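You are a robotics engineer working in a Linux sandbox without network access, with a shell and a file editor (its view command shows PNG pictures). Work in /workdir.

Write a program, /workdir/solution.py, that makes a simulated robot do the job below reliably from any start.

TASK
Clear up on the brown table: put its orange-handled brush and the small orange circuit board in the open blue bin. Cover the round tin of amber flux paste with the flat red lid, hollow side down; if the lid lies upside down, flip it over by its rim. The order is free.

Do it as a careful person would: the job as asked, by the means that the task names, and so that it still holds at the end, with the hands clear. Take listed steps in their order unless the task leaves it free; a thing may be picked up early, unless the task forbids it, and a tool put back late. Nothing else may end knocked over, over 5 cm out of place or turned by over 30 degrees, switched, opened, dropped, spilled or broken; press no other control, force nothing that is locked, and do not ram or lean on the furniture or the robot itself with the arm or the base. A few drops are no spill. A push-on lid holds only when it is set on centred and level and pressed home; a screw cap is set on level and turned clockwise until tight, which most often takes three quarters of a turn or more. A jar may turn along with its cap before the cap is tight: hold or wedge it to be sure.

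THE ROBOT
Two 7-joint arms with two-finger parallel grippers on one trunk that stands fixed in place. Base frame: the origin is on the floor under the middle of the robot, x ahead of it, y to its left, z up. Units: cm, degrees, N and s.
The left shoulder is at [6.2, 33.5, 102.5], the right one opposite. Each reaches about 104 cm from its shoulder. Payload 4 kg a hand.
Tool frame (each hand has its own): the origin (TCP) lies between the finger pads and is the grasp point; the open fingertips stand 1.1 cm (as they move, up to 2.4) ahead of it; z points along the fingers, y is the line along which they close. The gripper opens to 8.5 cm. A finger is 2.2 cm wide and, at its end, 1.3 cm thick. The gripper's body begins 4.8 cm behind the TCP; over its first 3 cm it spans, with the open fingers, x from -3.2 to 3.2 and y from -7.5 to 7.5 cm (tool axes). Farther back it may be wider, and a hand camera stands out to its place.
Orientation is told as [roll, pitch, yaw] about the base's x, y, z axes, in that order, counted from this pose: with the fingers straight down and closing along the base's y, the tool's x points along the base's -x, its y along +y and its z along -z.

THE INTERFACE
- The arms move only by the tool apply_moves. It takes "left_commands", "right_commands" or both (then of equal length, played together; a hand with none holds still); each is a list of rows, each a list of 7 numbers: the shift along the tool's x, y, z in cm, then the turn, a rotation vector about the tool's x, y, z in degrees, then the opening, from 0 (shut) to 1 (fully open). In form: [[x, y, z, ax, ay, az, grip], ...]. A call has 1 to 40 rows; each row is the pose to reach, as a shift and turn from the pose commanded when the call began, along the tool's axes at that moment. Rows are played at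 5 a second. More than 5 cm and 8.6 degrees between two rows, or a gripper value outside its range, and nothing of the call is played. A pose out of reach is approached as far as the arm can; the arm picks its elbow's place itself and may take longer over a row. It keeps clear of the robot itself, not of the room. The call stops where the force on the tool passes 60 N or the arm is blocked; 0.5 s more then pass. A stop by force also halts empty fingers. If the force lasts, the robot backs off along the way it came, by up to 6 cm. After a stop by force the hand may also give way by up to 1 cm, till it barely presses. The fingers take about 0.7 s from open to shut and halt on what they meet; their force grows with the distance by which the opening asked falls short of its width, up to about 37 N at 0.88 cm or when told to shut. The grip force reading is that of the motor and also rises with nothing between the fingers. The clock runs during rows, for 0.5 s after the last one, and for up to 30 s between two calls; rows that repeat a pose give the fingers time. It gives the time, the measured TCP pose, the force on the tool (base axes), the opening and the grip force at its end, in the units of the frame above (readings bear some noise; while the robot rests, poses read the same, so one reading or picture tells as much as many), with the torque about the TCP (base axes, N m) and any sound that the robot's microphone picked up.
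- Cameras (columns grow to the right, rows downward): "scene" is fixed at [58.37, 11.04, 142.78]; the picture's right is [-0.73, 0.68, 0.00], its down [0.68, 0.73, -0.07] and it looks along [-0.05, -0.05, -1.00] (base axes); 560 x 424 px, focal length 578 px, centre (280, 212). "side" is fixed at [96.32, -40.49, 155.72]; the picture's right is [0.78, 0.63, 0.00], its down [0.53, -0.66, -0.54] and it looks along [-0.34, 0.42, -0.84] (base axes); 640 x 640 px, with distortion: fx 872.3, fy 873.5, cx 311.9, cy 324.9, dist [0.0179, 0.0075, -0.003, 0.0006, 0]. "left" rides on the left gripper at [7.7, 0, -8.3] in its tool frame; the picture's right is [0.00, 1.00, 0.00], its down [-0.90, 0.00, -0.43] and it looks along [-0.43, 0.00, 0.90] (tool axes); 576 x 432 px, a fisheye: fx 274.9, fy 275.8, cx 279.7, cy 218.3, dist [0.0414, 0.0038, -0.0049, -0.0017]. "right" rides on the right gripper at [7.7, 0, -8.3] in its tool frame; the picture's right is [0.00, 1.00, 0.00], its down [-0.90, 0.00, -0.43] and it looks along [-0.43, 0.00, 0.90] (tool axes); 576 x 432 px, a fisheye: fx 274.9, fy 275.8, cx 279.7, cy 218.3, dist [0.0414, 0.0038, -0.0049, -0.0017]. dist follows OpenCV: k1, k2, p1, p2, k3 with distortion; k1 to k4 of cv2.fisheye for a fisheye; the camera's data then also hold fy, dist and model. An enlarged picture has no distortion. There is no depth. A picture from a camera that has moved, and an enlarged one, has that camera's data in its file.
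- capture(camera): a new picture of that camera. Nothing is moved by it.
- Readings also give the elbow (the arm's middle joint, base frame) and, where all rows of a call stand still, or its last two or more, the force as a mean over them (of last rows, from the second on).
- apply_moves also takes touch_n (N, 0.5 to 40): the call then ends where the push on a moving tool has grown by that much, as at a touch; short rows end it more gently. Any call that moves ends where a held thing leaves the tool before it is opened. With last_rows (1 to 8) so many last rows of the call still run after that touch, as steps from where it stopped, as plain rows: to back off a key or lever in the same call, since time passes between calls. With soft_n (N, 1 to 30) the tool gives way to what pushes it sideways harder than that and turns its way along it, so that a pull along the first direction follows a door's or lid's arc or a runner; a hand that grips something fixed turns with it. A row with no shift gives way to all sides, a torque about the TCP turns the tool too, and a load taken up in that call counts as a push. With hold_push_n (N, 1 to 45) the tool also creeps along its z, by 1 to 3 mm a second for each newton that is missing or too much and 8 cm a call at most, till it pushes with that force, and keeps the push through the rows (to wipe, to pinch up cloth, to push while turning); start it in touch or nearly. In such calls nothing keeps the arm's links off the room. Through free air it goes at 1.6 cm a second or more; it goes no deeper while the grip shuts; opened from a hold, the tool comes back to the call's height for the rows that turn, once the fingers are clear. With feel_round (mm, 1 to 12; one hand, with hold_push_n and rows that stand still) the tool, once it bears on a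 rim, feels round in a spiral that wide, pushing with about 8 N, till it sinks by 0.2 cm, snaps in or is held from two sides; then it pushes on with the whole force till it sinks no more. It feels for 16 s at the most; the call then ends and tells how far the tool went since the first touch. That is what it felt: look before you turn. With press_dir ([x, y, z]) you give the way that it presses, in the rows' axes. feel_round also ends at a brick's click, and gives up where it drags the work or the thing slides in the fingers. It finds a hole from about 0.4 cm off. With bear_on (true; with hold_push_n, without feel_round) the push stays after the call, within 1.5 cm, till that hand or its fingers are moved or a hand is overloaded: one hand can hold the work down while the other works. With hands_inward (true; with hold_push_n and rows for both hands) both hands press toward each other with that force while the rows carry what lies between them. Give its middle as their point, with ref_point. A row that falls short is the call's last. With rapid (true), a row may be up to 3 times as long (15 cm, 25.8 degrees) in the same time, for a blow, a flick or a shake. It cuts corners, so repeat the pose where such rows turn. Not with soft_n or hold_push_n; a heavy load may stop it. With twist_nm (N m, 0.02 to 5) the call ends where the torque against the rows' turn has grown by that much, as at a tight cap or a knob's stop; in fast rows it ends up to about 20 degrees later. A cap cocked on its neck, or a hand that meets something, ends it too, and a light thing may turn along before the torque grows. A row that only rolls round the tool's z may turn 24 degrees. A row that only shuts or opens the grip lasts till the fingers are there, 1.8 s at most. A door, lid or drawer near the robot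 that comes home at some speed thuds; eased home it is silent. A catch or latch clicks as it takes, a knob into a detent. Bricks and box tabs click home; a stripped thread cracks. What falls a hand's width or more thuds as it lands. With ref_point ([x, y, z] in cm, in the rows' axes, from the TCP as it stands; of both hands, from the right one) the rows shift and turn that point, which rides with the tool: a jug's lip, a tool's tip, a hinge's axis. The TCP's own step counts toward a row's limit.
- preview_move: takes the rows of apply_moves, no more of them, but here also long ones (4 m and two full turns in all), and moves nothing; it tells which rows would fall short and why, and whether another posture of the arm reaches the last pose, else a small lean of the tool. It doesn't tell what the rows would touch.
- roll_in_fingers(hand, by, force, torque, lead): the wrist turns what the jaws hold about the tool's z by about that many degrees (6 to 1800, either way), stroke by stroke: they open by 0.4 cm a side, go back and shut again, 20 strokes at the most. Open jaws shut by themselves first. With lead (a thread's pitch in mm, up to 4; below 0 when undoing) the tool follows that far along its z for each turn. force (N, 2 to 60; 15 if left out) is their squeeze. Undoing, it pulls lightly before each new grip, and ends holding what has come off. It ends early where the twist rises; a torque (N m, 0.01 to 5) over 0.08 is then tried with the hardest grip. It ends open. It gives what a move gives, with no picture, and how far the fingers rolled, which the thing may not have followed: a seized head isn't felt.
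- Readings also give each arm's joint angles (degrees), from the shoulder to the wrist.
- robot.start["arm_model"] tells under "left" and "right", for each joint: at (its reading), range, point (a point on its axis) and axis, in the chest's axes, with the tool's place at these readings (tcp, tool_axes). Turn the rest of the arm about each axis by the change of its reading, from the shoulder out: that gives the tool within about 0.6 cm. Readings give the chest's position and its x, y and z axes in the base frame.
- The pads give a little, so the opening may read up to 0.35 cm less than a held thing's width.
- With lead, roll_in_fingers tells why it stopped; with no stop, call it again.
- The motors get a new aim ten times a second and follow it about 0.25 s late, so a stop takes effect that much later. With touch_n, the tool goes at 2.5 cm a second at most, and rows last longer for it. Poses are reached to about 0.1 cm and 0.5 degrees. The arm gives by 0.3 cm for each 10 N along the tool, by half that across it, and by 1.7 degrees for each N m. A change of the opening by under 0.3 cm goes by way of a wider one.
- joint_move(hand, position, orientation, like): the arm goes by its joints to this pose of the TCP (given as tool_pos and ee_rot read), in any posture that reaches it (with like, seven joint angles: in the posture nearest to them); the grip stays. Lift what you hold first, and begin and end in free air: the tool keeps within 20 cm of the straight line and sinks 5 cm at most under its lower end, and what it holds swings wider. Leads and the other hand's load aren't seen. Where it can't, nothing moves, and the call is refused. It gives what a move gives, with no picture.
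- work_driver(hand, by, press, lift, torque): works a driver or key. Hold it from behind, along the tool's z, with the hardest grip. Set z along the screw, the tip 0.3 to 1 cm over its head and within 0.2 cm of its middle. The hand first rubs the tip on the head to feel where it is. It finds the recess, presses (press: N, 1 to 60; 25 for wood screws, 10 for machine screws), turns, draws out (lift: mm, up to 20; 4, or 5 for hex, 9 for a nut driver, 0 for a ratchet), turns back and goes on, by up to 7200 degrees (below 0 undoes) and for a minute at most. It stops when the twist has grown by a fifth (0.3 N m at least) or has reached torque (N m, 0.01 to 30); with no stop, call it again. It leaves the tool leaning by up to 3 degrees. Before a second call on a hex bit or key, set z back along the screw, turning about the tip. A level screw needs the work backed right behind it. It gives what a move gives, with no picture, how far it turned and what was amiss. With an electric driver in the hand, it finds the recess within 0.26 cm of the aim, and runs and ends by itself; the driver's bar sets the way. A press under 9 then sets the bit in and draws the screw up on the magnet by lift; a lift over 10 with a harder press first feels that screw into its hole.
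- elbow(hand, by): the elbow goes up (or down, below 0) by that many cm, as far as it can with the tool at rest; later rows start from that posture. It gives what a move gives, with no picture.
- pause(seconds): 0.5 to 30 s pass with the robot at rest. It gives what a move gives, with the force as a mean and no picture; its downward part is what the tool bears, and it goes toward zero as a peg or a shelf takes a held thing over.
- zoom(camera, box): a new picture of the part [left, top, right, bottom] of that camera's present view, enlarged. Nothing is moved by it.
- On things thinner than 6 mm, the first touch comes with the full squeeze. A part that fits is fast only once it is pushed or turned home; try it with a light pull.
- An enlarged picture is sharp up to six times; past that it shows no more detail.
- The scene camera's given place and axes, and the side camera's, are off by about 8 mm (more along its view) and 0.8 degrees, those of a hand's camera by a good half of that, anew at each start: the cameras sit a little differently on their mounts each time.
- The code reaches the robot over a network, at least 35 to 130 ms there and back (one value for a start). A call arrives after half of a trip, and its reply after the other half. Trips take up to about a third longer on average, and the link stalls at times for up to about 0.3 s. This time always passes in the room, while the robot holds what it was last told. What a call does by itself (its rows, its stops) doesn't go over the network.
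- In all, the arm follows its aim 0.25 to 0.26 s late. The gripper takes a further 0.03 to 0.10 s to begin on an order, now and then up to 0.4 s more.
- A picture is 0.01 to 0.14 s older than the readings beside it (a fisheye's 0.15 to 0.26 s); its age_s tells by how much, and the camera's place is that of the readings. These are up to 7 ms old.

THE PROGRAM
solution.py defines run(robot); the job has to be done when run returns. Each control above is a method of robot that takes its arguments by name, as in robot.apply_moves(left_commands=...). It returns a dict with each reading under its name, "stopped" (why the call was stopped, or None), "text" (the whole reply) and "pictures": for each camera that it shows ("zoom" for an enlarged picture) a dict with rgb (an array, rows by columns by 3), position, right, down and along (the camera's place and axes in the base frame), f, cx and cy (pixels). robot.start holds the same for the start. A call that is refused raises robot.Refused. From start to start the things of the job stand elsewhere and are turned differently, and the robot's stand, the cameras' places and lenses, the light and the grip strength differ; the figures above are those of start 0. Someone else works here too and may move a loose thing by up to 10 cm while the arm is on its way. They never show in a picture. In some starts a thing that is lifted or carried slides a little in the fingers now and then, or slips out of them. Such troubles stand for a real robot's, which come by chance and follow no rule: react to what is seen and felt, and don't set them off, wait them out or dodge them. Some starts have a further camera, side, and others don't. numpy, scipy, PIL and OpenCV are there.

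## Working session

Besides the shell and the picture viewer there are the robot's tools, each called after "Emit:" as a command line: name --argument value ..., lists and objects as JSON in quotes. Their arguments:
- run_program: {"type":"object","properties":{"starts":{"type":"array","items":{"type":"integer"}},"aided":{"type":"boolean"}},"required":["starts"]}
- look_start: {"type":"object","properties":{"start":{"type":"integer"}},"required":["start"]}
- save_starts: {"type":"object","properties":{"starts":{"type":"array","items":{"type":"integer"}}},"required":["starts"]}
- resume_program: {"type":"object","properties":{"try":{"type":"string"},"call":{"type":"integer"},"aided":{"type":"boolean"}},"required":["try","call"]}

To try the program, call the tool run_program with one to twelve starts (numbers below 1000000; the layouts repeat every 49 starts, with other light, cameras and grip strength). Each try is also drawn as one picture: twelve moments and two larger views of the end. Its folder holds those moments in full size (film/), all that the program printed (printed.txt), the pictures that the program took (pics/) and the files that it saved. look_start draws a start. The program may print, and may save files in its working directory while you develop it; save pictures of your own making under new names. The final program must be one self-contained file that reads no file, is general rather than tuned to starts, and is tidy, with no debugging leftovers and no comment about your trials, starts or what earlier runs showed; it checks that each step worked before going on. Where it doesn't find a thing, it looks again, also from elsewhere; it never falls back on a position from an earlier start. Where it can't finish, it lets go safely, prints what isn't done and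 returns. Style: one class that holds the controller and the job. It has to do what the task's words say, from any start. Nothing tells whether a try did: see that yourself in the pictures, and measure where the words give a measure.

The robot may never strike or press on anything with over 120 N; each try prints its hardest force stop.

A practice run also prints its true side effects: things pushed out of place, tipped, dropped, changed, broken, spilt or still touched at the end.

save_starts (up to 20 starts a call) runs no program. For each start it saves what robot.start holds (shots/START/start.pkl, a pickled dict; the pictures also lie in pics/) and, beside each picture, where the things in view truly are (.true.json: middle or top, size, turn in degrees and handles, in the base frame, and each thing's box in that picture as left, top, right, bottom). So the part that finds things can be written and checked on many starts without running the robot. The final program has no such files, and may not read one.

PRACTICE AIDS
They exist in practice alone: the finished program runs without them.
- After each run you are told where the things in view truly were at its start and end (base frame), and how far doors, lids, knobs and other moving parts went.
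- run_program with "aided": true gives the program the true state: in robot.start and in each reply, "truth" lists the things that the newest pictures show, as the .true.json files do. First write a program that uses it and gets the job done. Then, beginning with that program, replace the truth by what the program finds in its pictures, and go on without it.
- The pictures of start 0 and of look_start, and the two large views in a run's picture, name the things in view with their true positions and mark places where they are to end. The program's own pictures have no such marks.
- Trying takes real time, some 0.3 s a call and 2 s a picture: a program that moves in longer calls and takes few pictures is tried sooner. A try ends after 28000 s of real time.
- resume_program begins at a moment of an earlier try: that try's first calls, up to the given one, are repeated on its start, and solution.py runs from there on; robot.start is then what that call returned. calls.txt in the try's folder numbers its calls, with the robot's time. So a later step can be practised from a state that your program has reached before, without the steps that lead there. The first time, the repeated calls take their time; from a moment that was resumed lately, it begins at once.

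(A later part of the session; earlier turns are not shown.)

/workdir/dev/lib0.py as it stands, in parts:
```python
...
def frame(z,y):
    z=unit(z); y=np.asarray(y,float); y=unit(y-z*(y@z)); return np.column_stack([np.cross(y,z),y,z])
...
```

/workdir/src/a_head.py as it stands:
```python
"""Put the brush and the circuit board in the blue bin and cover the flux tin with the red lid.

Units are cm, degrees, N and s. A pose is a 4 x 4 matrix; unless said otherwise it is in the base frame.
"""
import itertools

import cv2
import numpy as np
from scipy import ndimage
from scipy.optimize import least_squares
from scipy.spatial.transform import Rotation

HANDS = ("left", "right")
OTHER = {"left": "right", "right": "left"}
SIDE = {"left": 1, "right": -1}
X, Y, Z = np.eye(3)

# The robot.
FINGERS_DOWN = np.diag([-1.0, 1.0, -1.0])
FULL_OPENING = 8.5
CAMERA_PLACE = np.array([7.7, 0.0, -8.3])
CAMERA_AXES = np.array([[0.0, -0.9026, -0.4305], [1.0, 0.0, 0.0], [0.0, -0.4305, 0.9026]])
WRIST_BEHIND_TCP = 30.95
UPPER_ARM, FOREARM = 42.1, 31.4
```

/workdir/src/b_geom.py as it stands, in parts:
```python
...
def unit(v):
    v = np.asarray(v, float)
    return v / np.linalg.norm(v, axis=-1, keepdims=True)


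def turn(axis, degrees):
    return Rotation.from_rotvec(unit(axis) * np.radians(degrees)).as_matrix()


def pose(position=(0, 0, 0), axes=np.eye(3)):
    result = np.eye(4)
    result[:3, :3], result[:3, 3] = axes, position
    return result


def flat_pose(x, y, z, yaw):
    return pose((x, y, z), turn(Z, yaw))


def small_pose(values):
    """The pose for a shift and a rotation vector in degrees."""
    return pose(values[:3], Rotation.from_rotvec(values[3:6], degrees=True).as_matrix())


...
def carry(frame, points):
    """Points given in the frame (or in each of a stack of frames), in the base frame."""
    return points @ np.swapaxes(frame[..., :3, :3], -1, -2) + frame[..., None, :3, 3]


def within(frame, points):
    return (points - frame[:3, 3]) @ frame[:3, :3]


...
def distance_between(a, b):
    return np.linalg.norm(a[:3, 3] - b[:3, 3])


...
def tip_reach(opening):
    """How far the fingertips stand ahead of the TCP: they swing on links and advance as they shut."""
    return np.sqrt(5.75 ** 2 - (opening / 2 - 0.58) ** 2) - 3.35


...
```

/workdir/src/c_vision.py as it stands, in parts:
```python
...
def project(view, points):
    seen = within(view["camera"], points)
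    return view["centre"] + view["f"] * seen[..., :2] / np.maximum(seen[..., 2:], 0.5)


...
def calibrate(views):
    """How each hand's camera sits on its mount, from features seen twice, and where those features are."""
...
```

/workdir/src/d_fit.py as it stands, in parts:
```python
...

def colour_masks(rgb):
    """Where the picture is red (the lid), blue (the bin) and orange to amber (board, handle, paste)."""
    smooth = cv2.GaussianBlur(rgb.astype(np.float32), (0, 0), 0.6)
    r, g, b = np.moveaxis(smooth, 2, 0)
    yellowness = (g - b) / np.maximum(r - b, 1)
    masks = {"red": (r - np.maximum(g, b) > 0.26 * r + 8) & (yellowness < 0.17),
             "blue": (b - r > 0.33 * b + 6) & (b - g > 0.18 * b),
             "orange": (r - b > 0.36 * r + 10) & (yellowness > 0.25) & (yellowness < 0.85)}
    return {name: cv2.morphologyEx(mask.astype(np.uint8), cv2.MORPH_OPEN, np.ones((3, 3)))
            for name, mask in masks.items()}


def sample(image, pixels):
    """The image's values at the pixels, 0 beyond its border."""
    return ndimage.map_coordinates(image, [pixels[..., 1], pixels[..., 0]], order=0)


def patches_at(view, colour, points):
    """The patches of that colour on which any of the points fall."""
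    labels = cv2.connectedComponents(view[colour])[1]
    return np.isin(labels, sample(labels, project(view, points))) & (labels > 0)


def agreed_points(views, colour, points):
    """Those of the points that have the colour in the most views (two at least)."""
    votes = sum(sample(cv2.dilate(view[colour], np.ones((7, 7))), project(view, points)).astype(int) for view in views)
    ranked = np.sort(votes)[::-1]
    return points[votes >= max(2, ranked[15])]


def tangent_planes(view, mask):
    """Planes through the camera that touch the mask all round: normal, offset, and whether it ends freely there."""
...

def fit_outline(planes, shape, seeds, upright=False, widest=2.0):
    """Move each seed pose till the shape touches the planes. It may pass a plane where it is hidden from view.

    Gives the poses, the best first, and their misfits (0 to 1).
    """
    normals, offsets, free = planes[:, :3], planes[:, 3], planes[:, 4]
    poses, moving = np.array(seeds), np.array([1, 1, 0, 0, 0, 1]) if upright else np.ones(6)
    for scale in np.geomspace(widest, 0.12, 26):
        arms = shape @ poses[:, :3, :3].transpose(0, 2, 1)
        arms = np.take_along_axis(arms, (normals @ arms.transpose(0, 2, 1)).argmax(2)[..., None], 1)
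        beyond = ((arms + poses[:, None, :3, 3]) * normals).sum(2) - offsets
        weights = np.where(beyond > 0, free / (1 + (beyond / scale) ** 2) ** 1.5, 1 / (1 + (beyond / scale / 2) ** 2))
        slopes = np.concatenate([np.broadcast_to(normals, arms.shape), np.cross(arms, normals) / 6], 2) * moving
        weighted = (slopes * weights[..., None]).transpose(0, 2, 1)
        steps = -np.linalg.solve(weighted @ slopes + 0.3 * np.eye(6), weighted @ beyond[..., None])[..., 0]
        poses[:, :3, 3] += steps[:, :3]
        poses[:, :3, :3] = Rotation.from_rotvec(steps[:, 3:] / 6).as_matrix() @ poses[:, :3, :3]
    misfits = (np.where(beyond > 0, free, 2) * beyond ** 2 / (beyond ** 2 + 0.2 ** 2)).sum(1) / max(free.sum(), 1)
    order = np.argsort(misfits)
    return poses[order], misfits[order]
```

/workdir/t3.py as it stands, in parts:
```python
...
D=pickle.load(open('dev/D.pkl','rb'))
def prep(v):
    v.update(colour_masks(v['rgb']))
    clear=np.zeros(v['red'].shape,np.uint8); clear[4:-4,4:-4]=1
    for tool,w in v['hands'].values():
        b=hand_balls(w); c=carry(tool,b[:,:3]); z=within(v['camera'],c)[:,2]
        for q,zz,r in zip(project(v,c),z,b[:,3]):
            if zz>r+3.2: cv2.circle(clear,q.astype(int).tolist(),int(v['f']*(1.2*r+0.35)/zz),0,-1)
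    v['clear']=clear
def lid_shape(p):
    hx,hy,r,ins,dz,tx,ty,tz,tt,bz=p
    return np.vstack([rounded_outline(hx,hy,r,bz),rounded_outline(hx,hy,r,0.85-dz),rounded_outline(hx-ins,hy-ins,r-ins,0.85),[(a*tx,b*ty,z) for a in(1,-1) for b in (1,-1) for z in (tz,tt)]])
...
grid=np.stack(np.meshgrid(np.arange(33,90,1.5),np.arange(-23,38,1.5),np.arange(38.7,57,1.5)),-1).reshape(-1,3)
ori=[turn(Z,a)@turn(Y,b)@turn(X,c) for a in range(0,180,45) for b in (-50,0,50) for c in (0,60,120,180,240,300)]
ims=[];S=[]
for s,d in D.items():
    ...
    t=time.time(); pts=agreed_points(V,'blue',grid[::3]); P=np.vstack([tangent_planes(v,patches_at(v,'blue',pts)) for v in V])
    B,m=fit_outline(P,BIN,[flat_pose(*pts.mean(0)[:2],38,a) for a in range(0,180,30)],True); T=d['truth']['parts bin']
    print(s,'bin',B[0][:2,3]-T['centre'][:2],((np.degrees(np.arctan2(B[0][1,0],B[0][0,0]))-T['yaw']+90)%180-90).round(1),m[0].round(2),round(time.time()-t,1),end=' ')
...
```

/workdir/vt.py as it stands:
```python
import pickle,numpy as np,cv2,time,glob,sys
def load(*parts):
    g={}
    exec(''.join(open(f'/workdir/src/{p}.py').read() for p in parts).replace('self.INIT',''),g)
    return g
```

View /workdir/v1.png

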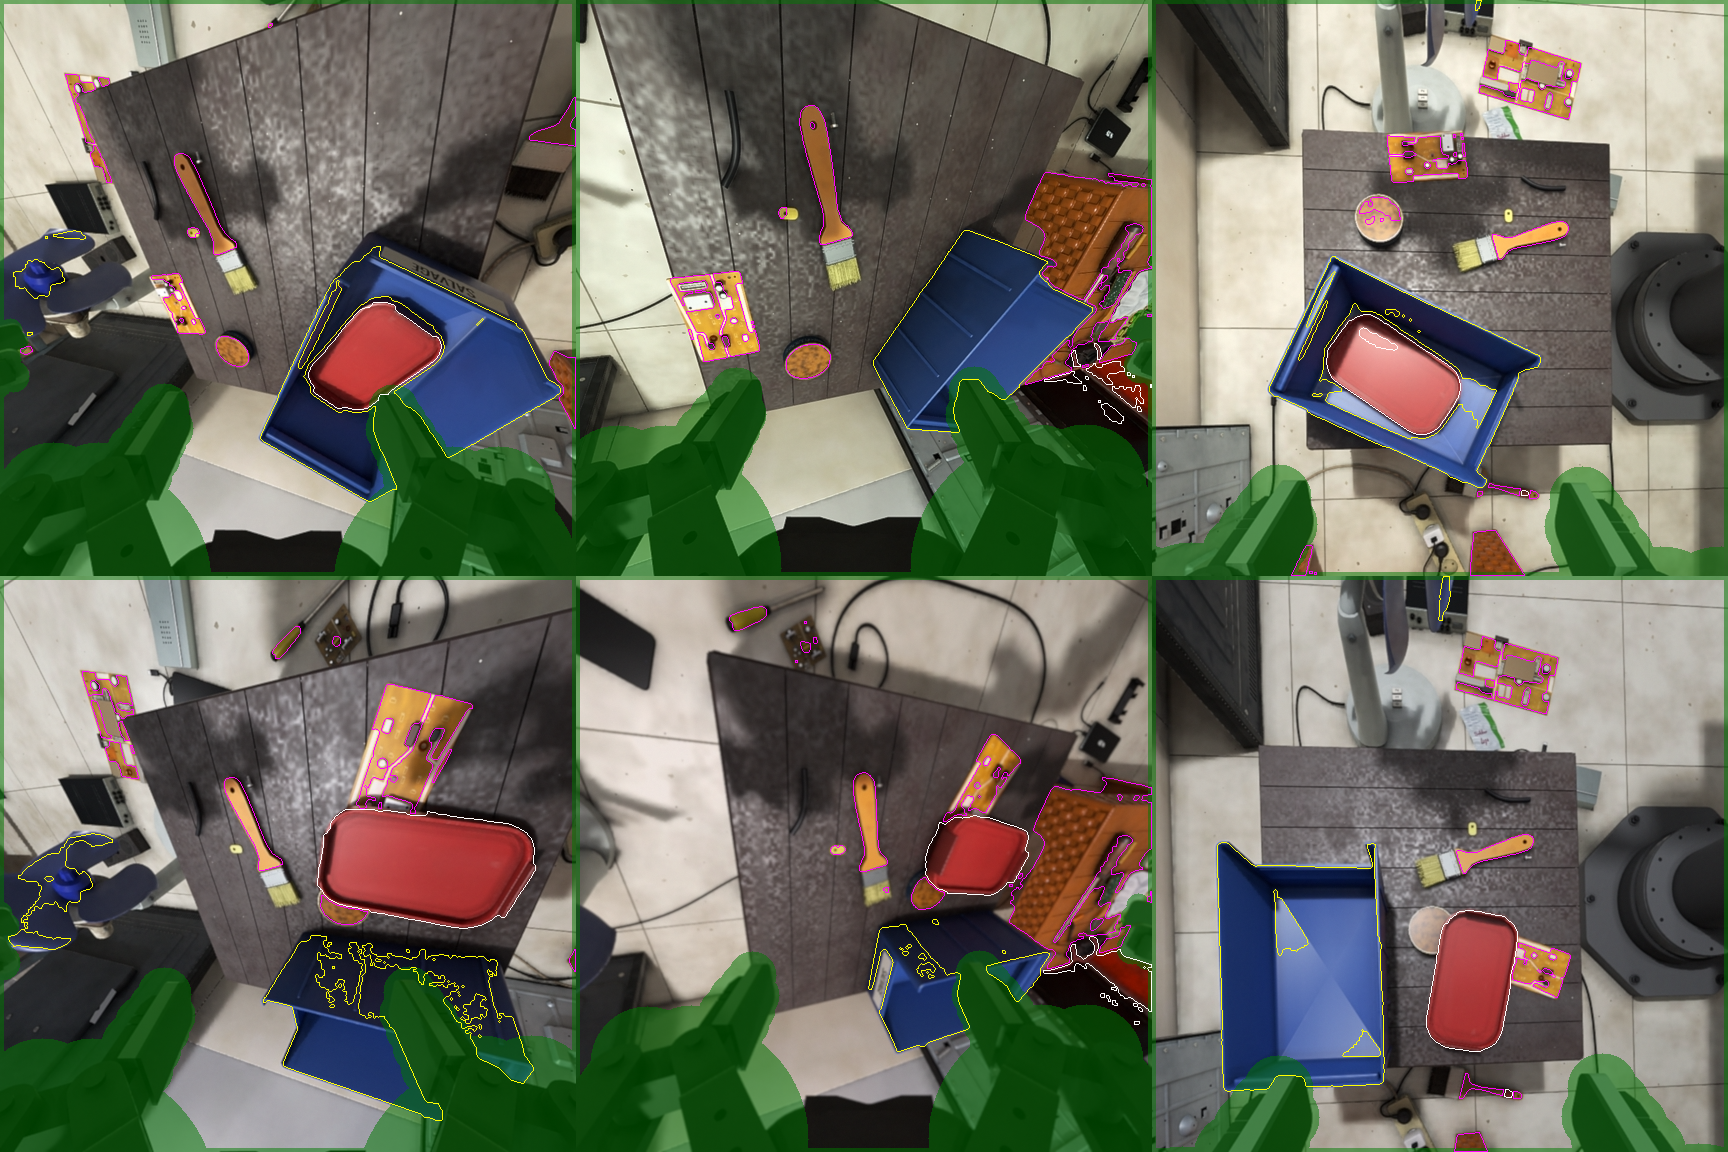

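```bash
cd /workdir; python3 - <<'E'
s=open('src/d_fit.py').read()
a=s.index('def colour_masks'); b=s.index('def sample')
s=s[:a]+'''def colour_masks(rgb):
    """Where the picture is red (the lid), blue (the bin) and orange to amber (board, handle, paste)."""
    r, g, b = np.moveaxis(cv2.GaussianBlur(rgb.astype(np.float32), (0, 0), 0.5), 2, 0)
    yellowness = (g - b) / np.maximum(r - b, 1)
    tests = {"red": (r - g, (r - np.maximum(g, b) > 0.2 * r + 8) & (yellowness < 0.17)),
             "blue": (b - r, (b - r > 0.22 * b + 6) & (b - g > 0.15 * b)),
             "orange": (r - b, (r - b > 0.33 * r + 10) & (yellowness > 0.25) & (yellowness < 0.85))}
    masks = {}
    for name, (strength, passed) in tests.items():
        passed &= strength > 0.42 * cv2.dilate(strength * passed, np.ones((3, 3)))
        masks[name] = cv2.morphologyEx(passed.astype(np.uint8), cv2.MORPH_OPEN, np.ones((3, 3)))
    return masks


'''+s[b:]
open('src/d_fit.py','w').write(s)
E
cat > t4.py <<'E'
exec(open('t3.py').read().split('ims=[];S=[]')[0])
S=[];SB=[]
def planes(V,col,pts):
    o=[]
    for v in V:
        P=tangent_planes(v,patches_at(v,col,pts)); o.append(np.c_[P,np.full(len(P),np.linalg.norm(v['camera'][:3,3]-pts.mean(0))/v['f'])])
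    return np.vstack(o)
for s,d in D.items():
    V=d['views']
    for v in V: prep(v)
    T=d['truth']['lid']; c=np.array(T['centre'])
    pts=agreed_points(V,'red',grid); print(s,len(pts),pts.mean(0),c)
    P=planes(V,'red',pts[np.linalg.norm(pts-c,axis=1)<10])
    L,m=fit_outline(P,lid_shape(p0),[pose(c,turn(Z,T['yaw'])@turn([np.cos(a),np.sin(a),0],T['tilt'])) for a in np.radians(range(0,360,30))],widest=.5)
    k=np.argmax(abs(np.degrees(np.arccos(L[:,2,2]))-T['tilt'])<10); S.append((P,L[k],T))
    T=d['truth']['parts bin']; SB.append((planes(V,'blue',agreed_points(V,'blue',grid[::3])),flat_pose(*T['centre'][:2],38,T['yaw'])))
def res(x):
    sh=lid_shape(x[:10]); o=[]
    for k,(P,L,T) in enumerate(S):
        LL=L@small_pose(x[11+6*k:17+6*k])
        r=(P[:,:3]@carry(LL,sh).T).max(1)-P[:,3]-x[10]*P[:,5]; o.append(r*P[:,4]); o.append((LL[:3,3]-T['centre'])*1.0)
    return np.concatenate(o+[(x[:10]-p0)*0.05])
r=least_squares(res,np.r_[p0,np.zeros(37)],loss='cauchy',f_scale=0.08); print(r.x[:11],np.median(abs(r.fun)))
for k,(P,L,T) in enumerate(S):
    LL=L@small_pose(r.x[11+6*k:17+6*k]); print(LL[:3,3]-T['centre'],np.degrees(np.arccos(LL[2,2])).round(1),T['tilt'])
def binshape(x): return np.array([(a*w,y,z) for a in (1,-1) for w,y,z in ((x[0],-x[1],x[3]),(x[0],x[2],x[3]),(x[4],-x[5],0),(x[4],x[6],0))])
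def res(x): return np.concatenate([((P[:,:3]@carry(B,binshape(x)).T).max(1)-P[:,3])*P[:,4] for P,B in SB])
r=least_squares(res,[7.5,11.7,11.7,12.5,7.5,11.7,11.7],loss='cauchy',f_scale=0.1); print(r.x,np.median(abs(r.fun)))
E
python3 t4.py
```

```text
63 121 [64.51 17.48 42.48] [65.1 15.5 39.2]
64 303 [62.25 10.41 41.18] [62.6 11.  39.5]
73 177 [59.91 22.32 47.07] [60.2 19.7 44.9]
74 189 [55.44 19.19 41.26] [55.5 19.  39.9]
83 433 [59.57 12.42 48.73] [59.2 12.3 51. ]
87 144 [65.05 12.33 46.92] [64.6 12.7 46.4]
[ 8.64  4.92  3.14  0.55  0.36  8.44  2.23 -1.81  0.3  -0.79 -0.27] 0.06744251095872414
[ 0.13  0.03 -0.01] 175.2 180
[-0.01 -0.09 -0.  ] 176.4 175
[ 0.03  0.02 -0.28] 136.0 136
[0.02 0.1  0.14] 173.6 173
[-0.1  -0.05  0.02] 11.9 11
[-0.03  0.05 -0.1 ] 51.0 51
[ 7.35 11.64 11.6  12.3   6.84 10.87 10.97] 0.09806296466729947
```

```bash
cd /workdir; python3 - <<'E'
from vt import *
globals().update(load('a_head','b_geom','a_things','c_vision','d_fit'))
D=pickle.load(open('dev/D.pkl','rb'))
for s in (0,3,4,6,7):
    d=pickle.load(open(f'runs/012_start{s}/data.pkl','rb'))
    d['views']+=d['close']; m,p=calibrate(d['views'])
    for v in d['views']: v['camera']=v['nominal']@m[v['hand']]
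    if s==4: d['views']=d['views'][2:]
    D[s]=d
pickle.dump(D,open('dev/D.pkl','wb'))
E
cat >> t4.py <<'E'
ims=[]
for s,i in ((4,-1),(7,-1),(6,-1),(3,3),(7,-2),(6,-2)):
    v=D[s]['views'][i]; k=list(D).index(s); LL=S[k][1]@small_pose(X0[11+6*k:17+6*k])
    c=project(v,LL[None,:3,3])[0]; k=300/(v['f']*10/np.linalg.norm(v['camera'][:3,3]-LL[:3,3]))
    M=np.array([[k,0,300-k*c[0]],[0,k,300-k*c[1]]])
    im=cv2.warpAffine((255*(v['rgb'][...,::-1]/255.)**0.8).astype(np.uint8),M,(600,600),flags=cv2.INTER_CUBIC)
    for q in project(v,carry(LL,lid_shape(X0[:10])))@M[:,:2].T+M[:,2]: cv2.circle(im,q.round().astype(int).tolist(),1,(0,255,255),-1)
    ims.append(im)
cv2.imwrite('v1.png',np.vstack([np.hstack(ims[:3]),np.hstack(ims[3:])]))
E
sed -i 's/np.zeros(37)/np.zeros(1+6*len(S))/; s/^def binshape/X0=r.x\ndef binshape/; s/; print(s,len(pts),pts.mean(0),c)//' t4.py; python3 t4.py
```

```text
[ 8.56  4.89  3.03  0.42  0.31  8.47  2.29 -1.73  0.3  -0.8  -0.47] 0.05888946683571158
[ 0.14  0.02 -0.04] 175.1 180
[-0.01 -0.08 -0.02] 176.3 175
[ 0.03  0.01 -0.25] 136.0 136
[0.02 0.09 0.1 ] 173.8 173
[-0.09 -0.03 -0.01] 11.6 11
[-0.02  0.04 -0.14] 51.1 51
[ 0.1  -0.05 -0.09] 178.7 180
[-0.01 -0.02 -0.1 ] 55.2 55
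[-0.03  0.04 -0.04] 173.6 173
[ 0.07 -0.04 -0.08] 3.9 4
[-0.03  0.14  0.08] 169.9 171
[ 7.37 11.62 11.61 12.29  6.87 10.88 10.9 ] 0.10100760225484784
```

View /workdir/v1.png

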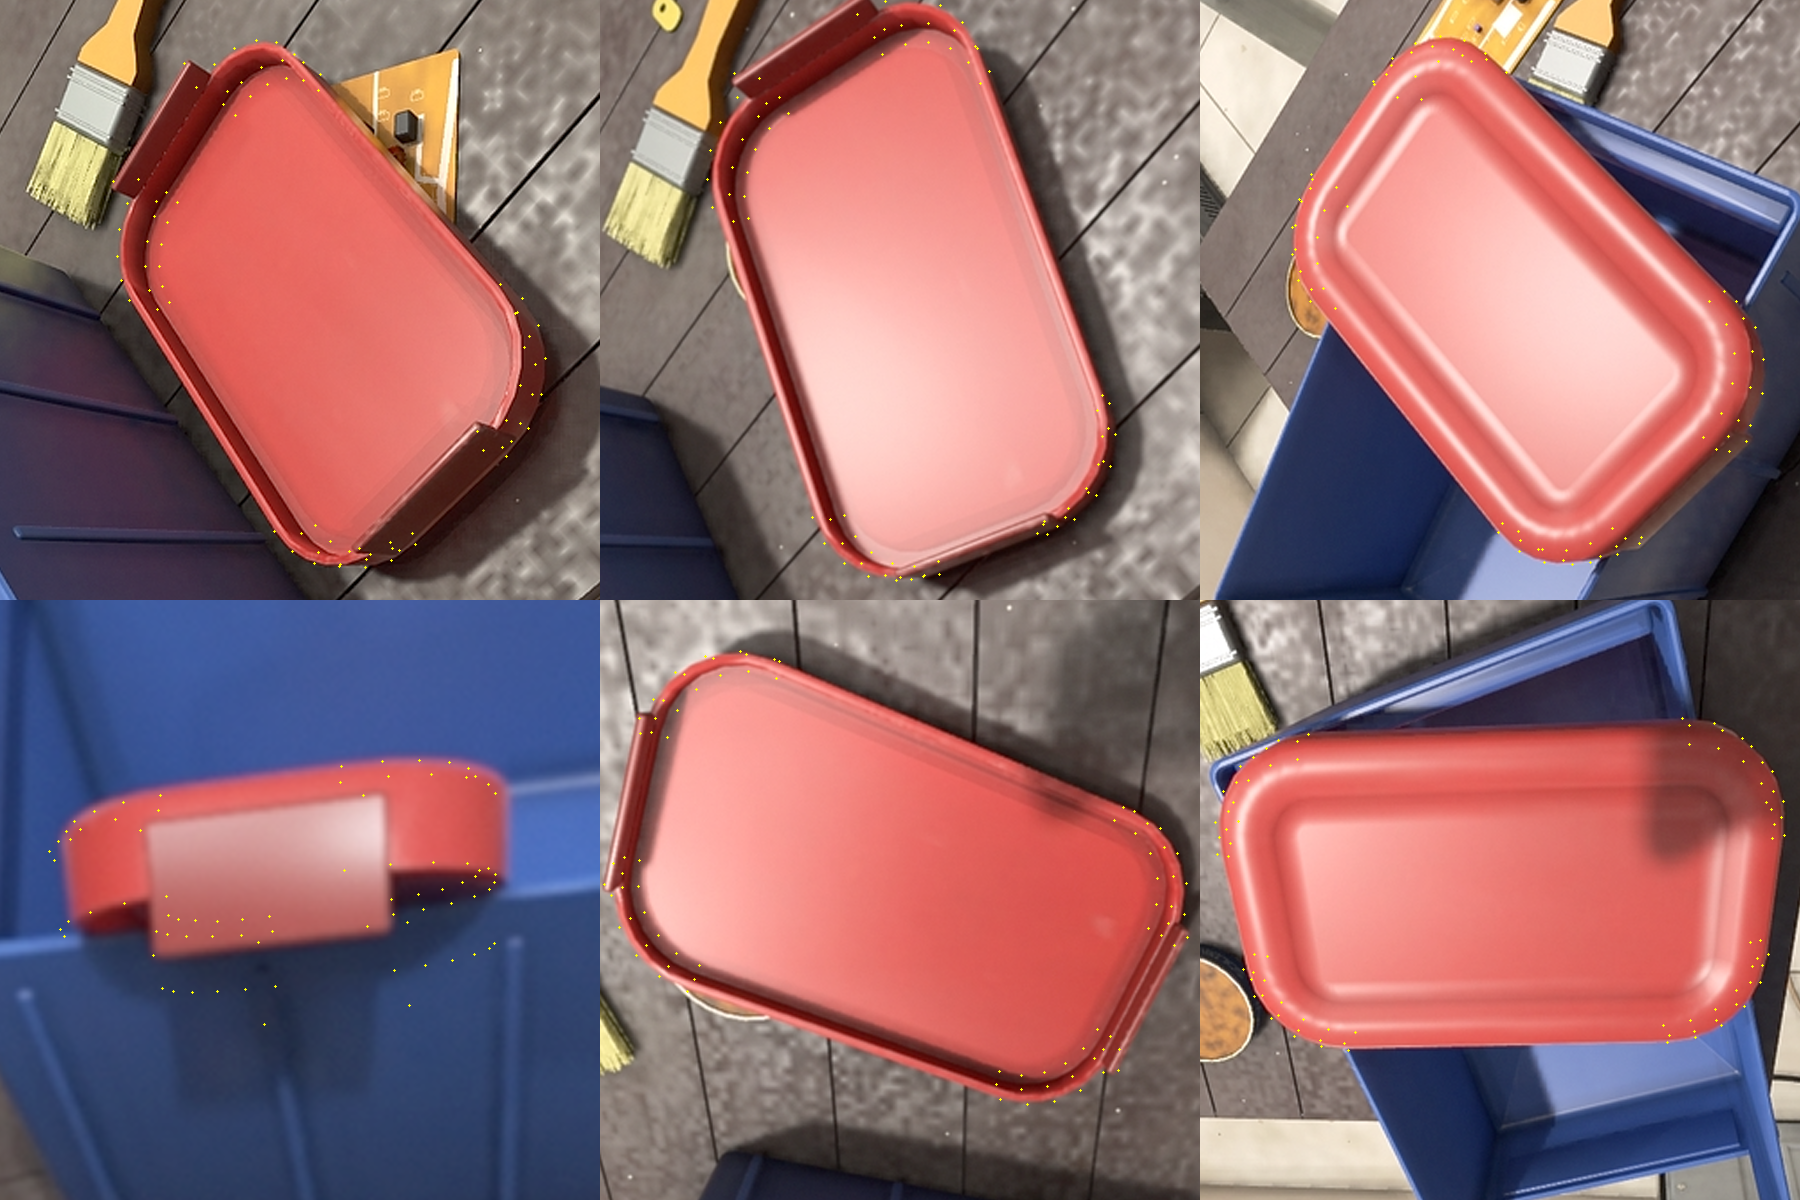

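```bash
cd /workdir; cat > src/a_things.py <<'E'
# ---------------------------------------------------------------- shapes

def combined(*axes):
    return np.array(list(itertools.product(*axes)), float)


def balls(radius, xs, ys, zs):
    return combined(xs, ys, zs, [radius])


def rounded_outline(half_x, half_y, radius, z):
    angles = np.radians(np.linspace(0, 90, 7))
    corner = np.column_stack([half_x - radius + radius * np.cos(angles), half_y - radius + radius * np.sin(angles),
                              np.full(len(angles), z)])
    return np.vstack([corner * [*signs, 1] for signs in combined((1, -1), (1, -1))])


def hand_balls(opening):
    """Balls (x, y, z, radius) that make up the gripper, its camera and the wrist, in the tool frame."""
    tip, half = tip_reach(opening), opening / 2
    return np.vstack([
        balls(0.6, (-0.55, 0.55), (-half - 0.6, half + 0.6), tip - np.array([0.5, 1.3, 2.1, 2.9])),
        balls(1.2, (0,), (-half - 1.2, half + 1.2, -half - 2.6, half + 2.6), (tip - 4.3,)),
        balls(2.2, (0,), (-half / 2 - 2.3, half / 2 + 2.3), (tip - 6.4, -6.8)),
        balls(3.8, (0,), (0,), (-8.6, -11.5)),
        balls(4.6, (0,), (0,), np.arange(-15, -36, -4.0)),
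        balls(2.0, (-3.8, 5.5, 8.4), (-1, 1), (-9.8,)),
        balls(2.4, (5.8,), (-2.6, 0, 2.6), (-15.2,))])


# The lid's frame lies in the middle of its body: x along it, z out of its top. Its top has a raised ring round a
# sunk panel; its hollow side has a thin skirt, and at each end a tab on which it stands.
LID_HALF = np.array([8.5, 4.9, 0.85])
RING_WIDTH, TOP_PANEL, HOLLOW_PANEL, TAB_END = 1.25, 0.48, 0.18, -1.85
LID_SHAPE = np.vstack([rounded_outline(8.52, 4.9, 2.95, -0.82), rounded_outline(8.52, 4.9, 2.95, 0.55),
                       rounded_outline(8.1, 4.48, 2.53, 0.85), combined((-8.55, 8.55), (-2.35, 2.35), (-1.78, 0.3))])

# The bin's frame lies in the middle of its foot, with the low wall toward -y. Boxes are (middle, half size).
BIN_SHAPE = np.vstack([combined((-7.37, 7.37), (-11.62, 11.62), (12.3,)), combined((-6.9, 6.9), (-10.9, 10.9), (0,))])
BIN_HEIGHT, BIN_FLOOR = 12.5, 0.4
BIN_BOXES = np.array([[(side * 7.15, 0, 6.25), (0.35, 11.75, 6.25)] for side in (-1, 1)]
                     + [[(side * 6.8, -11.4, 6.25), (0.7, 0.35, 6.25)] for side in (-1, 1)]
                     + [[(0, 11.3, 6.25), (7.5, 0.45, 6.25)], [(0, 10.7, 11), (7.5, 0.9, 0.9)],
                        [(0, -11.2, 3.4), (7.5, 0.55, 3.4)], [(0, 0, 0), (7, 11, BIN_FLOOR)]])
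BIN_EDGES = np.array([(-7.3, -11.5, 12.4), (-7.3, 11.5, 12.4), (7.3, 11.5, 12.4), (7.3, -11.5, 12.4),
                      (6.5, -11.2, 12.4), (6.5, -11.2, 6.6), (-6.5, -11.2, 6.6), (-6.5, -11.2, 12.4)])

# Flat things have their frame on the table under their middle, x along them (the brush: toward its bristles).
TABLE_SIDE = 43.4
HALF_SIZE = {"board": (5.1, 3.15, 0.7), "brush": (7.85, 1.7, 0.55), "tin": (3.0, 3.0, 0.8)}
FACE_HEIGHT = {"board": 0.3, "brush": 0.8, "tin": 1.5}
HANDLE_PROFILE = ((-7.85, -7.6, -7.0, -5.0, -1.0, 0.4, 1.6, 2.6), (0.1, 0.6, 0.95, 0.9, 0.6, 0.75, 1.6, 1.65))
MAP_CELL = 0.125


def face_of(name, x, y):
    """Where, in its own frame, a flat thing's face is orange."""
    if name == "tin":
        return np.hypot(x, y) < 2.8
    if name == "board":
        return (np.abs(x) < HALF_SIZE[name][0]) & (np.abs(y) < HALF_SIZE[name][1])
    return np.abs(y) < np.interp(x, *HANDLE_PROFILE, left=0, right=0)


E
python3 - <<'E'
s=open('/workdir/src/d_fit.py').read()
a=s.index('def sample')
s=s[:a]+'''def with_masks(view):
    """Adds the colour masks to the view, and "clear": where neither the picture's border nor a hand is near."""
    clear = np.pad(np.ones(np.array(view["rgb"].shape[:2]) - 8, np.uint8), 4)
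    for tool, opening in view["hands"].values():
        parts = hand_balls(opening)
        middles = carry(tool, parts[:, :3])
        for pixel, depth, radius in zip(project(view, middles), within(view["camera"], middles)[:, 2], parts[:, 3]):
            if depth > radius + 2.5:
                cv2.circle(clear, pixel.astype(int).tolist(), int(view["f"] * (1.15 * radius + 0.3) / depth), 0, -1)
    return dict(view, clear=clear, **colour_masks(view["rgb"]))


def sample(image, pixels):
    """The image's values at the pixels, 0 beyond its border."""
    return ndimage.map_coordinates(image, [pixels[..., 1], pixels[..., 0]], order=0)


def grown(mask, pixels):
    size = 2 * int(pixels) + 1
    return cv2.dilate(mask.astype(np.uint8), cv2.getStructuringElement(cv2.MORPH_ELLIPSE, (size, size)))


def silhouette(view, points):
    corners = cv2.convexHull(project(view, points).clip(-5000, 5000).astype(np.int32))
    return cv2.fillConvexPoly(np.zeros_like(view["clear"]), corners, 1)


def coloured_spots(views, colour, table):
    """Points over the table that have the colour in as many views as any."""
    reach = np.arange(-TABLE_SIDE / 2 - 4, TABLE_SIDE / 2 + 4, 1.5)
    points = table + combined(reach, reach, np.arange(0.7, 18, 1.5))
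    votes = sum(sample(grown(view[colour], 3), project(view, points)).astype(int) for view in views)
    return points[votes >= max(2, np.sort(votes)[-15])]


def tangent_planes(view, colour, spots, clear):
    """Planes through the camera that touch the coloured patches at the spots all round.

    Each is a normal, an offset, and whether the patch ends in the clear there or may go on behind something.
    """
    labels = cv2.connectedComponents(view[colour])[1]
    mask = np.isin(labels, sample(labels, project(view, spots))) & (labels > 0)
    if mask.sum() < 80:
        return np.zeros((0, 5))
    hull = cv2.convexHull(cv2.findNonZero(mask.astype(np.uint8)))[:, 0].astype(float)
    sides = np.roll(hull, -1, 0) - hull
    long = sides[np.linalg.norm(sides, axis=1) > 0.08 * np.linalg.norm(sides, axis=1).sum()]
    angles = np.concatenate([np.radians(np.arange(0, 360, 9)), np.repeat(np.arctan2(-long[:, 0], long[:, 1]), 2)])
    ways = np.column_stack([np.cos(angles), np.sin(angles)])
    touching = hull[(ways @ hull.T).argmax(1)]
    reach = ((touching - view["centre"]) * ways).sum(1) + 0.1
    normals = unit(np.column_stack([ways, -reach / view["f"]])) @ view["camera"][:3, :3].T
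    return np.column_stack([normals, normals @ view["camera"][:3, 3], sample(clear, touching)])


'''+s[s.index('def fit_outline'):]+'''

def find_bin(views, table):
    """The bin's pose and its misfit. Its low wall is the end through which more can be seen that is not blue."""
    spots = coloured_spots(views, "blue", table)
    if not len(spots):
        return None, 1
    planes = np.vstack([tangent_planes(view, "blue", spots, view["clear"] & ~grown(view["red"], 4)) for view in views])
    seeds = [flat_pose(*spots.mean(0)[:2], table[2], yaw) for yaw in range(0, 180, 20)]
    poses, misfits = fit_outline(planes, BIN_SHAPE, seeds, upright=True)

    def openness(place):
        gap = carry(place, combined(np.arange(-5, 5.5), (-11.4,), np.arange(8, 11.8, 0.6)))
        return sum(sample(view["clear"] & ~grown(view["blue"] | view["red"], 1) & (view["rgb"].max(2) > 70),
                          project(view, gap)).sum() for view in views)

    return max(poses[0], poses[0] @ flat_pose(0, 0, 0, 180), key=openness), misfits[0]


def lid_planes(view, spots, bin_place):
    edges = project(view, carry(bin_place, BIN_EDGES)).clip(-5000, 5000).astype(np.int32)
    thickness = int(0.8 * view["f"] / distance_between(view["camera"], bin_place)) + 2
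    return tangent_planes(view, "red", spots, cv2.polylines(view["clear"].copy(), [edges], True, 0, thickness))


def find_lid(views, table, bin_place):
    """The lid's pose, its misfit, and by how much that is better than with the lid the other way up."""
    spots = coloured_spots(views, "red", table)
    if not len(spots):
        return None, 1, 0
    planes = np.vstack([lid_planes(view, spots, bin_place) for view in views])
    seeds = [pose(spots.mean(0), Rotation.from_euler("xyz", angles, degrees=True).as_matrix())
             for angles in combined(range(0, 360, 60), (-50, 0, 50), range(0, 180, 45))]
    best = fit_outline(planes, LID_SHAPE, seeds)[0][0]
    nudges = [pose(shift * Z, turn(X, roll)) for shift in (-1, -0.5, 0, 0.5) for roll in (-8, 0, 8, 172, 180, 188)]
    poses, misfits = fit_outline(planes, LID_SHAPE, best @ np.array(nudges), widest=0.4)
    misfits = misfits + np.maximum(0, table[2] - 0.25 - carry(poses, LID_SHAPE)[..., 2].min(1))
    first = misfits.argmin()
    return poses[first], misfits[first], misfits[poses[:, :3, 2] @ poses[first, :3, 2] < 0].min(initial=1) - misfits[first]


# ---------------------------------------------------------------- maps of the table top

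def map_points(middle, height, reach=TABLE_SIDE / 2 + 5):
    """A level grid about the middle, indexed by x and y."""
    steps = np.arange(-reach, reach, MAP_CELL)
    return middle + np.stack(np.meshgrid(steps, steps, [height], indexing="ij"), -1)[:, :, 0]


def seen_from(view, points, *images):
    pixels = project(view, points).astype(np.float32)
    return [cv2.remap(image.astype(np.float32), pixels, None, cv2.INTER_LINEAR) for image in images]


def find_table(views, features):
    """The middle of the table top: the level that bears most features, and on it the square that shows no floor."""
    near = features[np.all(np.abs(features - WORKPLACE) < (30, 30, 20), axis=1)]
    level = near[np.argmax([(np.abs(near[:, 2] - z) < 0.4).sum() for z in near[:, 2]]), 2]
    on_top = near[np.abs(near[:, 2] - level) < 0.4]
    points = map_points(np.median(on_top, axis=0), 0, TABLE_SIDE)
    pale = np.zeros(points.shape[:2], np.float32)
    for view in views:
        grey = cv2.medianBlur(view["rgb"].min(2), 5)
        floor = grey > 0.72 * np.percentile(grey, 95)
        pale = np.maximum(pale, seen_from(view, points, cv2.morphologyEx(floor.astype(np.uint8), cv2.MORPH_OPEN,
                                                                       np.ones((9, 9))))[0])
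    side = int(TABLE_SIDE / MAP_CELL)
    inside = cv2.boxFilter(pale, -1, (side, side), borderType=cv2.BORDER_REPLICATE)
    around = cv2.boxFilter(pale, -1, (side + 24, side + 24), borderType=cv2.BORDER_REPLICATE)
    contrast = (around * (side + 24) ** 2 - 2 * inside * side ** 2)[side // 2:-side // 2, side // 2:-side // 2]
    return points[tuple(np.array(np.unravel_index(contrast.argmax(), contrast.shape)) + side // 2)]


def open_view(view, bin_place):
    """Where the view shows the table top rather than a hand, the lid or the bin."""
    return view["clear"] & ~grown(view["red"], 2) & ~silhouette(view, carry(bin_place, BIN_SHAPE * 1.02))


def find_flat(name, views, table, bin_place, taken=()):
    """The best pose for a flat thing on the table and how well it matches (up to 1), leaving out things taken."""
    points = map_points(table, FACE_HEIGHT[name])
    orange, seen = np.sum([seen_from(view, points, view["orange"] & free, free)
                           for view in views for free in [open_view(view, bin_place)]], axis=0)
    evidence = (2.6 * orange - seen).clip(None, seen) / np.maximum(seen, 1)
    for other, place in taken:
        local = within(place, points)
        evidence[grown(face_of(other, local[..., 0], local[..., 1]), 3) > 0] = -0.5
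    off_table = np.abs(points - table)[..., :2].max(2) - TABLE_SIDE / 2
    evidence[off_table > 0] = np.minimum(evidence, 0)[off_table > 0]
    patch = map_points(np.zeros(3), 0, 9.5)

    def best_at(yaw):
        local = patch @ turn(Z, yaw)
        face = face_of(name, local[..., 0], local[..., 1])
        rim = grown(face, 7) > grown(face, 1)
        template = (face / face.sum() - rim / rim.sum()).astype(np.float32)
        match = cv2.filter2D(evidence, -1, template, borderType=cv2.BORDER_CONSTANT) / 2 * (off_table < 0)
        return match.max(), yaw, *points[np.unravel_index(match.argmax(), match.shape)][:2]

    span = {"tin": 1, "board": 180, "brush": 360}[name]
    yaw = max(best_at(yaw) for yaw in range(0, span, 6))[1]
    score, yaw, x, y = max(best_at(yaw + change) for change in np.arange(-3, 4)[:span])
    return flat_pose(x, y, table[2], yaw), score


def find_clutter(views, table, bin_place):
    """Points on the table top where something lies that is yellow, or much darker or lighter than all round it."""
    points = map_points(table, 0.3, TABLE_SIDE / 2 - 0.6)
    odd, seen = np.zeros((2, *points.shape[:2]))
    for view in views:
        rgb, free = seen_from(view, points, view["rgb"], open_view(view, bin_place))
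        grey = cv2.GaussianBlur(rgb.mean(2), (0, 0), 1)
        around = cv2.medianBlur(grey.astype(np.uint8), 21) + 6.0
        yellow = rgb[..., 1] - rgb[..., 2] > 0.25 * rgb[..., 1] + 10
        odd += (free > 0.99) * (yellow | (grey + 6 < 0.72 * around) | (grey + 6 > 1.45 * around))
        seen += free > 0.99
    lying = (odd > 0.55 * seen) & (seen > 1)
    return points[::4, ::4][grown(cv2.erode(lying.astype(np.uint8), np.ones((3, 3))), 2)[::4, ::4] > 0]


'''
open('/workdir/src/d_fit.py','w').write(s)
h=open('/workdir/src/a_head.py').read()
h=h.replace("UPPER_ARM, FOREARM = 42.1, 31.4\n","UPPER_ARM, FOREARM = 42.1, 31.4\n\n# Where a low table in front of the robot is first looked for.\nWORKPLACE = np.array([59.0, 4.0, 38.0])\n")
open('/workdir/src/a_head.py','w').write(h)
E
cat > t5.py <<'E'
from vt import *
G=load('a_head','b_geom','a_things','c_vision','d_fit'); globals().update(G)
np.set_printoptions(precision=2,suppress=True,linewidth=200)
D=pickle.load(open('dev/D.pkl','rb'))
def yaw(P): return np.degrees(np.arctan2(P[1,0],P[0,0]))
def wr(a,m): return round((a+m/2)%m-m/2,1)
ims=[]
for s,d in D.items():
    t0=time.time(); V=[with_masks(v) for v in d['views']]
    if s>10: V=V[2:]
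    if 'feat' not in d: d['feat']=calibrate(d['views'])[1]
    T=d['truth']; table=find_table(V,d['feat']); print(s,table,end=' ')
    B,m=find_bin(V,table); t=T['parts bin']; print('B',B[:2,3]-t['centre'][:2],wr(yaw(B)-t['yaw'],360),m.round(2),end=' ')
    L,m,g=find_lid(V,table,B); t=T['lid']; print('L',L[:3,3]-t['centre'],wr(np.degrees(np.arccos(L[2,2]))-t['tilt'],999),wr(yaw(L)-t['yaw'],180),m.round(2),g.round(2),end='\n    ')
    taken=[]
    for n,k,o,mod in (('board','audio board',90,180),('brush','flat brush',0,360),('tin','tin of flux paste',0,1)):
        P,sc=find_flat(n,V,table,B,taken); t=T.get(k)
        print(n,t and (P[:2,3]-t['centre'][:2]),t and wr(yaw(P)-t['yaw']-o,mod),round(float(sc),2),end=' ')
        if sc>0.5: taken.append((n,P))
    print(round(time.time()-t0,1))
    pts=map_points(table,0.3); im=np.median([seen_from(v,pts,v['rgb'])[0] for v in V],0)[...,::-1].astype(np.uint8).copy()
    for p in (find_clutter(V,table,B)-pts[0,0])/MAP_CELL: cv2.circle(im,(int(p[1]),int(p[0])),1,(0,255,0),-1)
    cv2.rectangle(im,(40,40),(387,387),(255,0,255)); ims.append(im)
pickle.dump(D,open('dev/D.pkl','wb'))
cv2.imwrite('v1.png',np.vstack([np.hstack(ims[i:i+4]) for i in (0,4)]))
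E
python3 t5.py
```

```text
63 [56.05  5.01 37.87] B [0.03 0.05] 0.6 0.33 L [0.   0.1  0.76] -172.5 0.4 0.33 0.01
    board [-0.05  0.36] -1.0 0.73 brush [0.   0.11] 0.0 0.82 tin [0.05 0.06] 0.0 0.9 9.4
64 [66.62  4.62 37.84] B [ 0.19 -0.07] 0.3 0.47 L [ 0.02 -0.08 -0.12] 1.3 -0.3 0.26 0.24
    board [  6.59 -24.16] -31.0 0.42 brush [ 0.07 -0.03] 0.0 0.81 tin [ 0.09 -0.16] 0.0 0.9 7.8
73 [55.09  5.09 37.91] B [-0.03  0.04] 0.1 0.32 L [-0.01  0.1  -0.17] -0.3 0.3 0.46 0.17
    board [0.02 0.19] -1.0 0.74 brush [0.04 0.07] 0.0 0.81 tin [0.09 0.02] 0.0 0.87 7.4
74 [61.63  9.87 37.99] B [0.18 0.07] -0.3 0.44 L [-0.01  0.15  0.63] -167.8 1.1 0.4 0.03
    board [-0.22 -0.2 ] 0.0 0.58 brush [0.08 0.1 ] 0.0 0.81 tin [0.38 0.02] 0.0 0.6 6.9
83 [56.55  5.02 38.  ] B [-0.05  0.13] 0.1 0.41 L [-0.1  -0.02  0.01] 0.6 0.9 0.18 0.12
    board [0.   0.19] 0.0 0.72 brush [0.   0.12] 0.0 0.78 tin [-0.05  0.24] 0.0 0.72 7.8
87 [59.87  4.98 37.97] B [-0.08  0.03] -0.5 0.3 L [-0.02  0.08 -0.15] 0.2 -0.8 0.26 0.29
    board [-0.06  0.15] 0.0 0.73 brush [0.07 0.08] 0.0 0.81 tin [-0.01  0.08] 0.0 0.84 7.9
0 [56.59  9.72 37.97] B [ 0.1  -0.13] 0.5 0.47 L [ 0.09 -0.06 -0.16] -1.2 -0.6 0.17 0.18
    board [-0.14 -0.38] 1.0 0.62 brush [ 0.04 -0.05] 0.0 0.81 tin [ 0.06 -0.2 ] 0.0 0.9 7.5
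3 [61.55 10.02 37.94] B [ 0.15 -0.02] -0.4 0.62 L [ 0.    0.01 -0.14] 0.5 1.3 0.25 0.27
    board [-0.    0.42] 0.0 0.71 brush [-0.    0.12] 0.0 0.75 tin [ 0.1  -0.08] 0.0 0.89 9.3
4 [25.22 34.04 37.92] Traceback (most recent call last):
  File "/workdir/t5.py", line 13, in <module>
    B,m=find_bin(V,table); t=T['parts bin']; print('B',B[:2,3]-t['centre'][:2],wr(yaw(B)-t['yaw'],360),m.round(2),end=' ')
                                                       ~^^^^^^
TypeError: 'NoneType' object is not subscriptable
```

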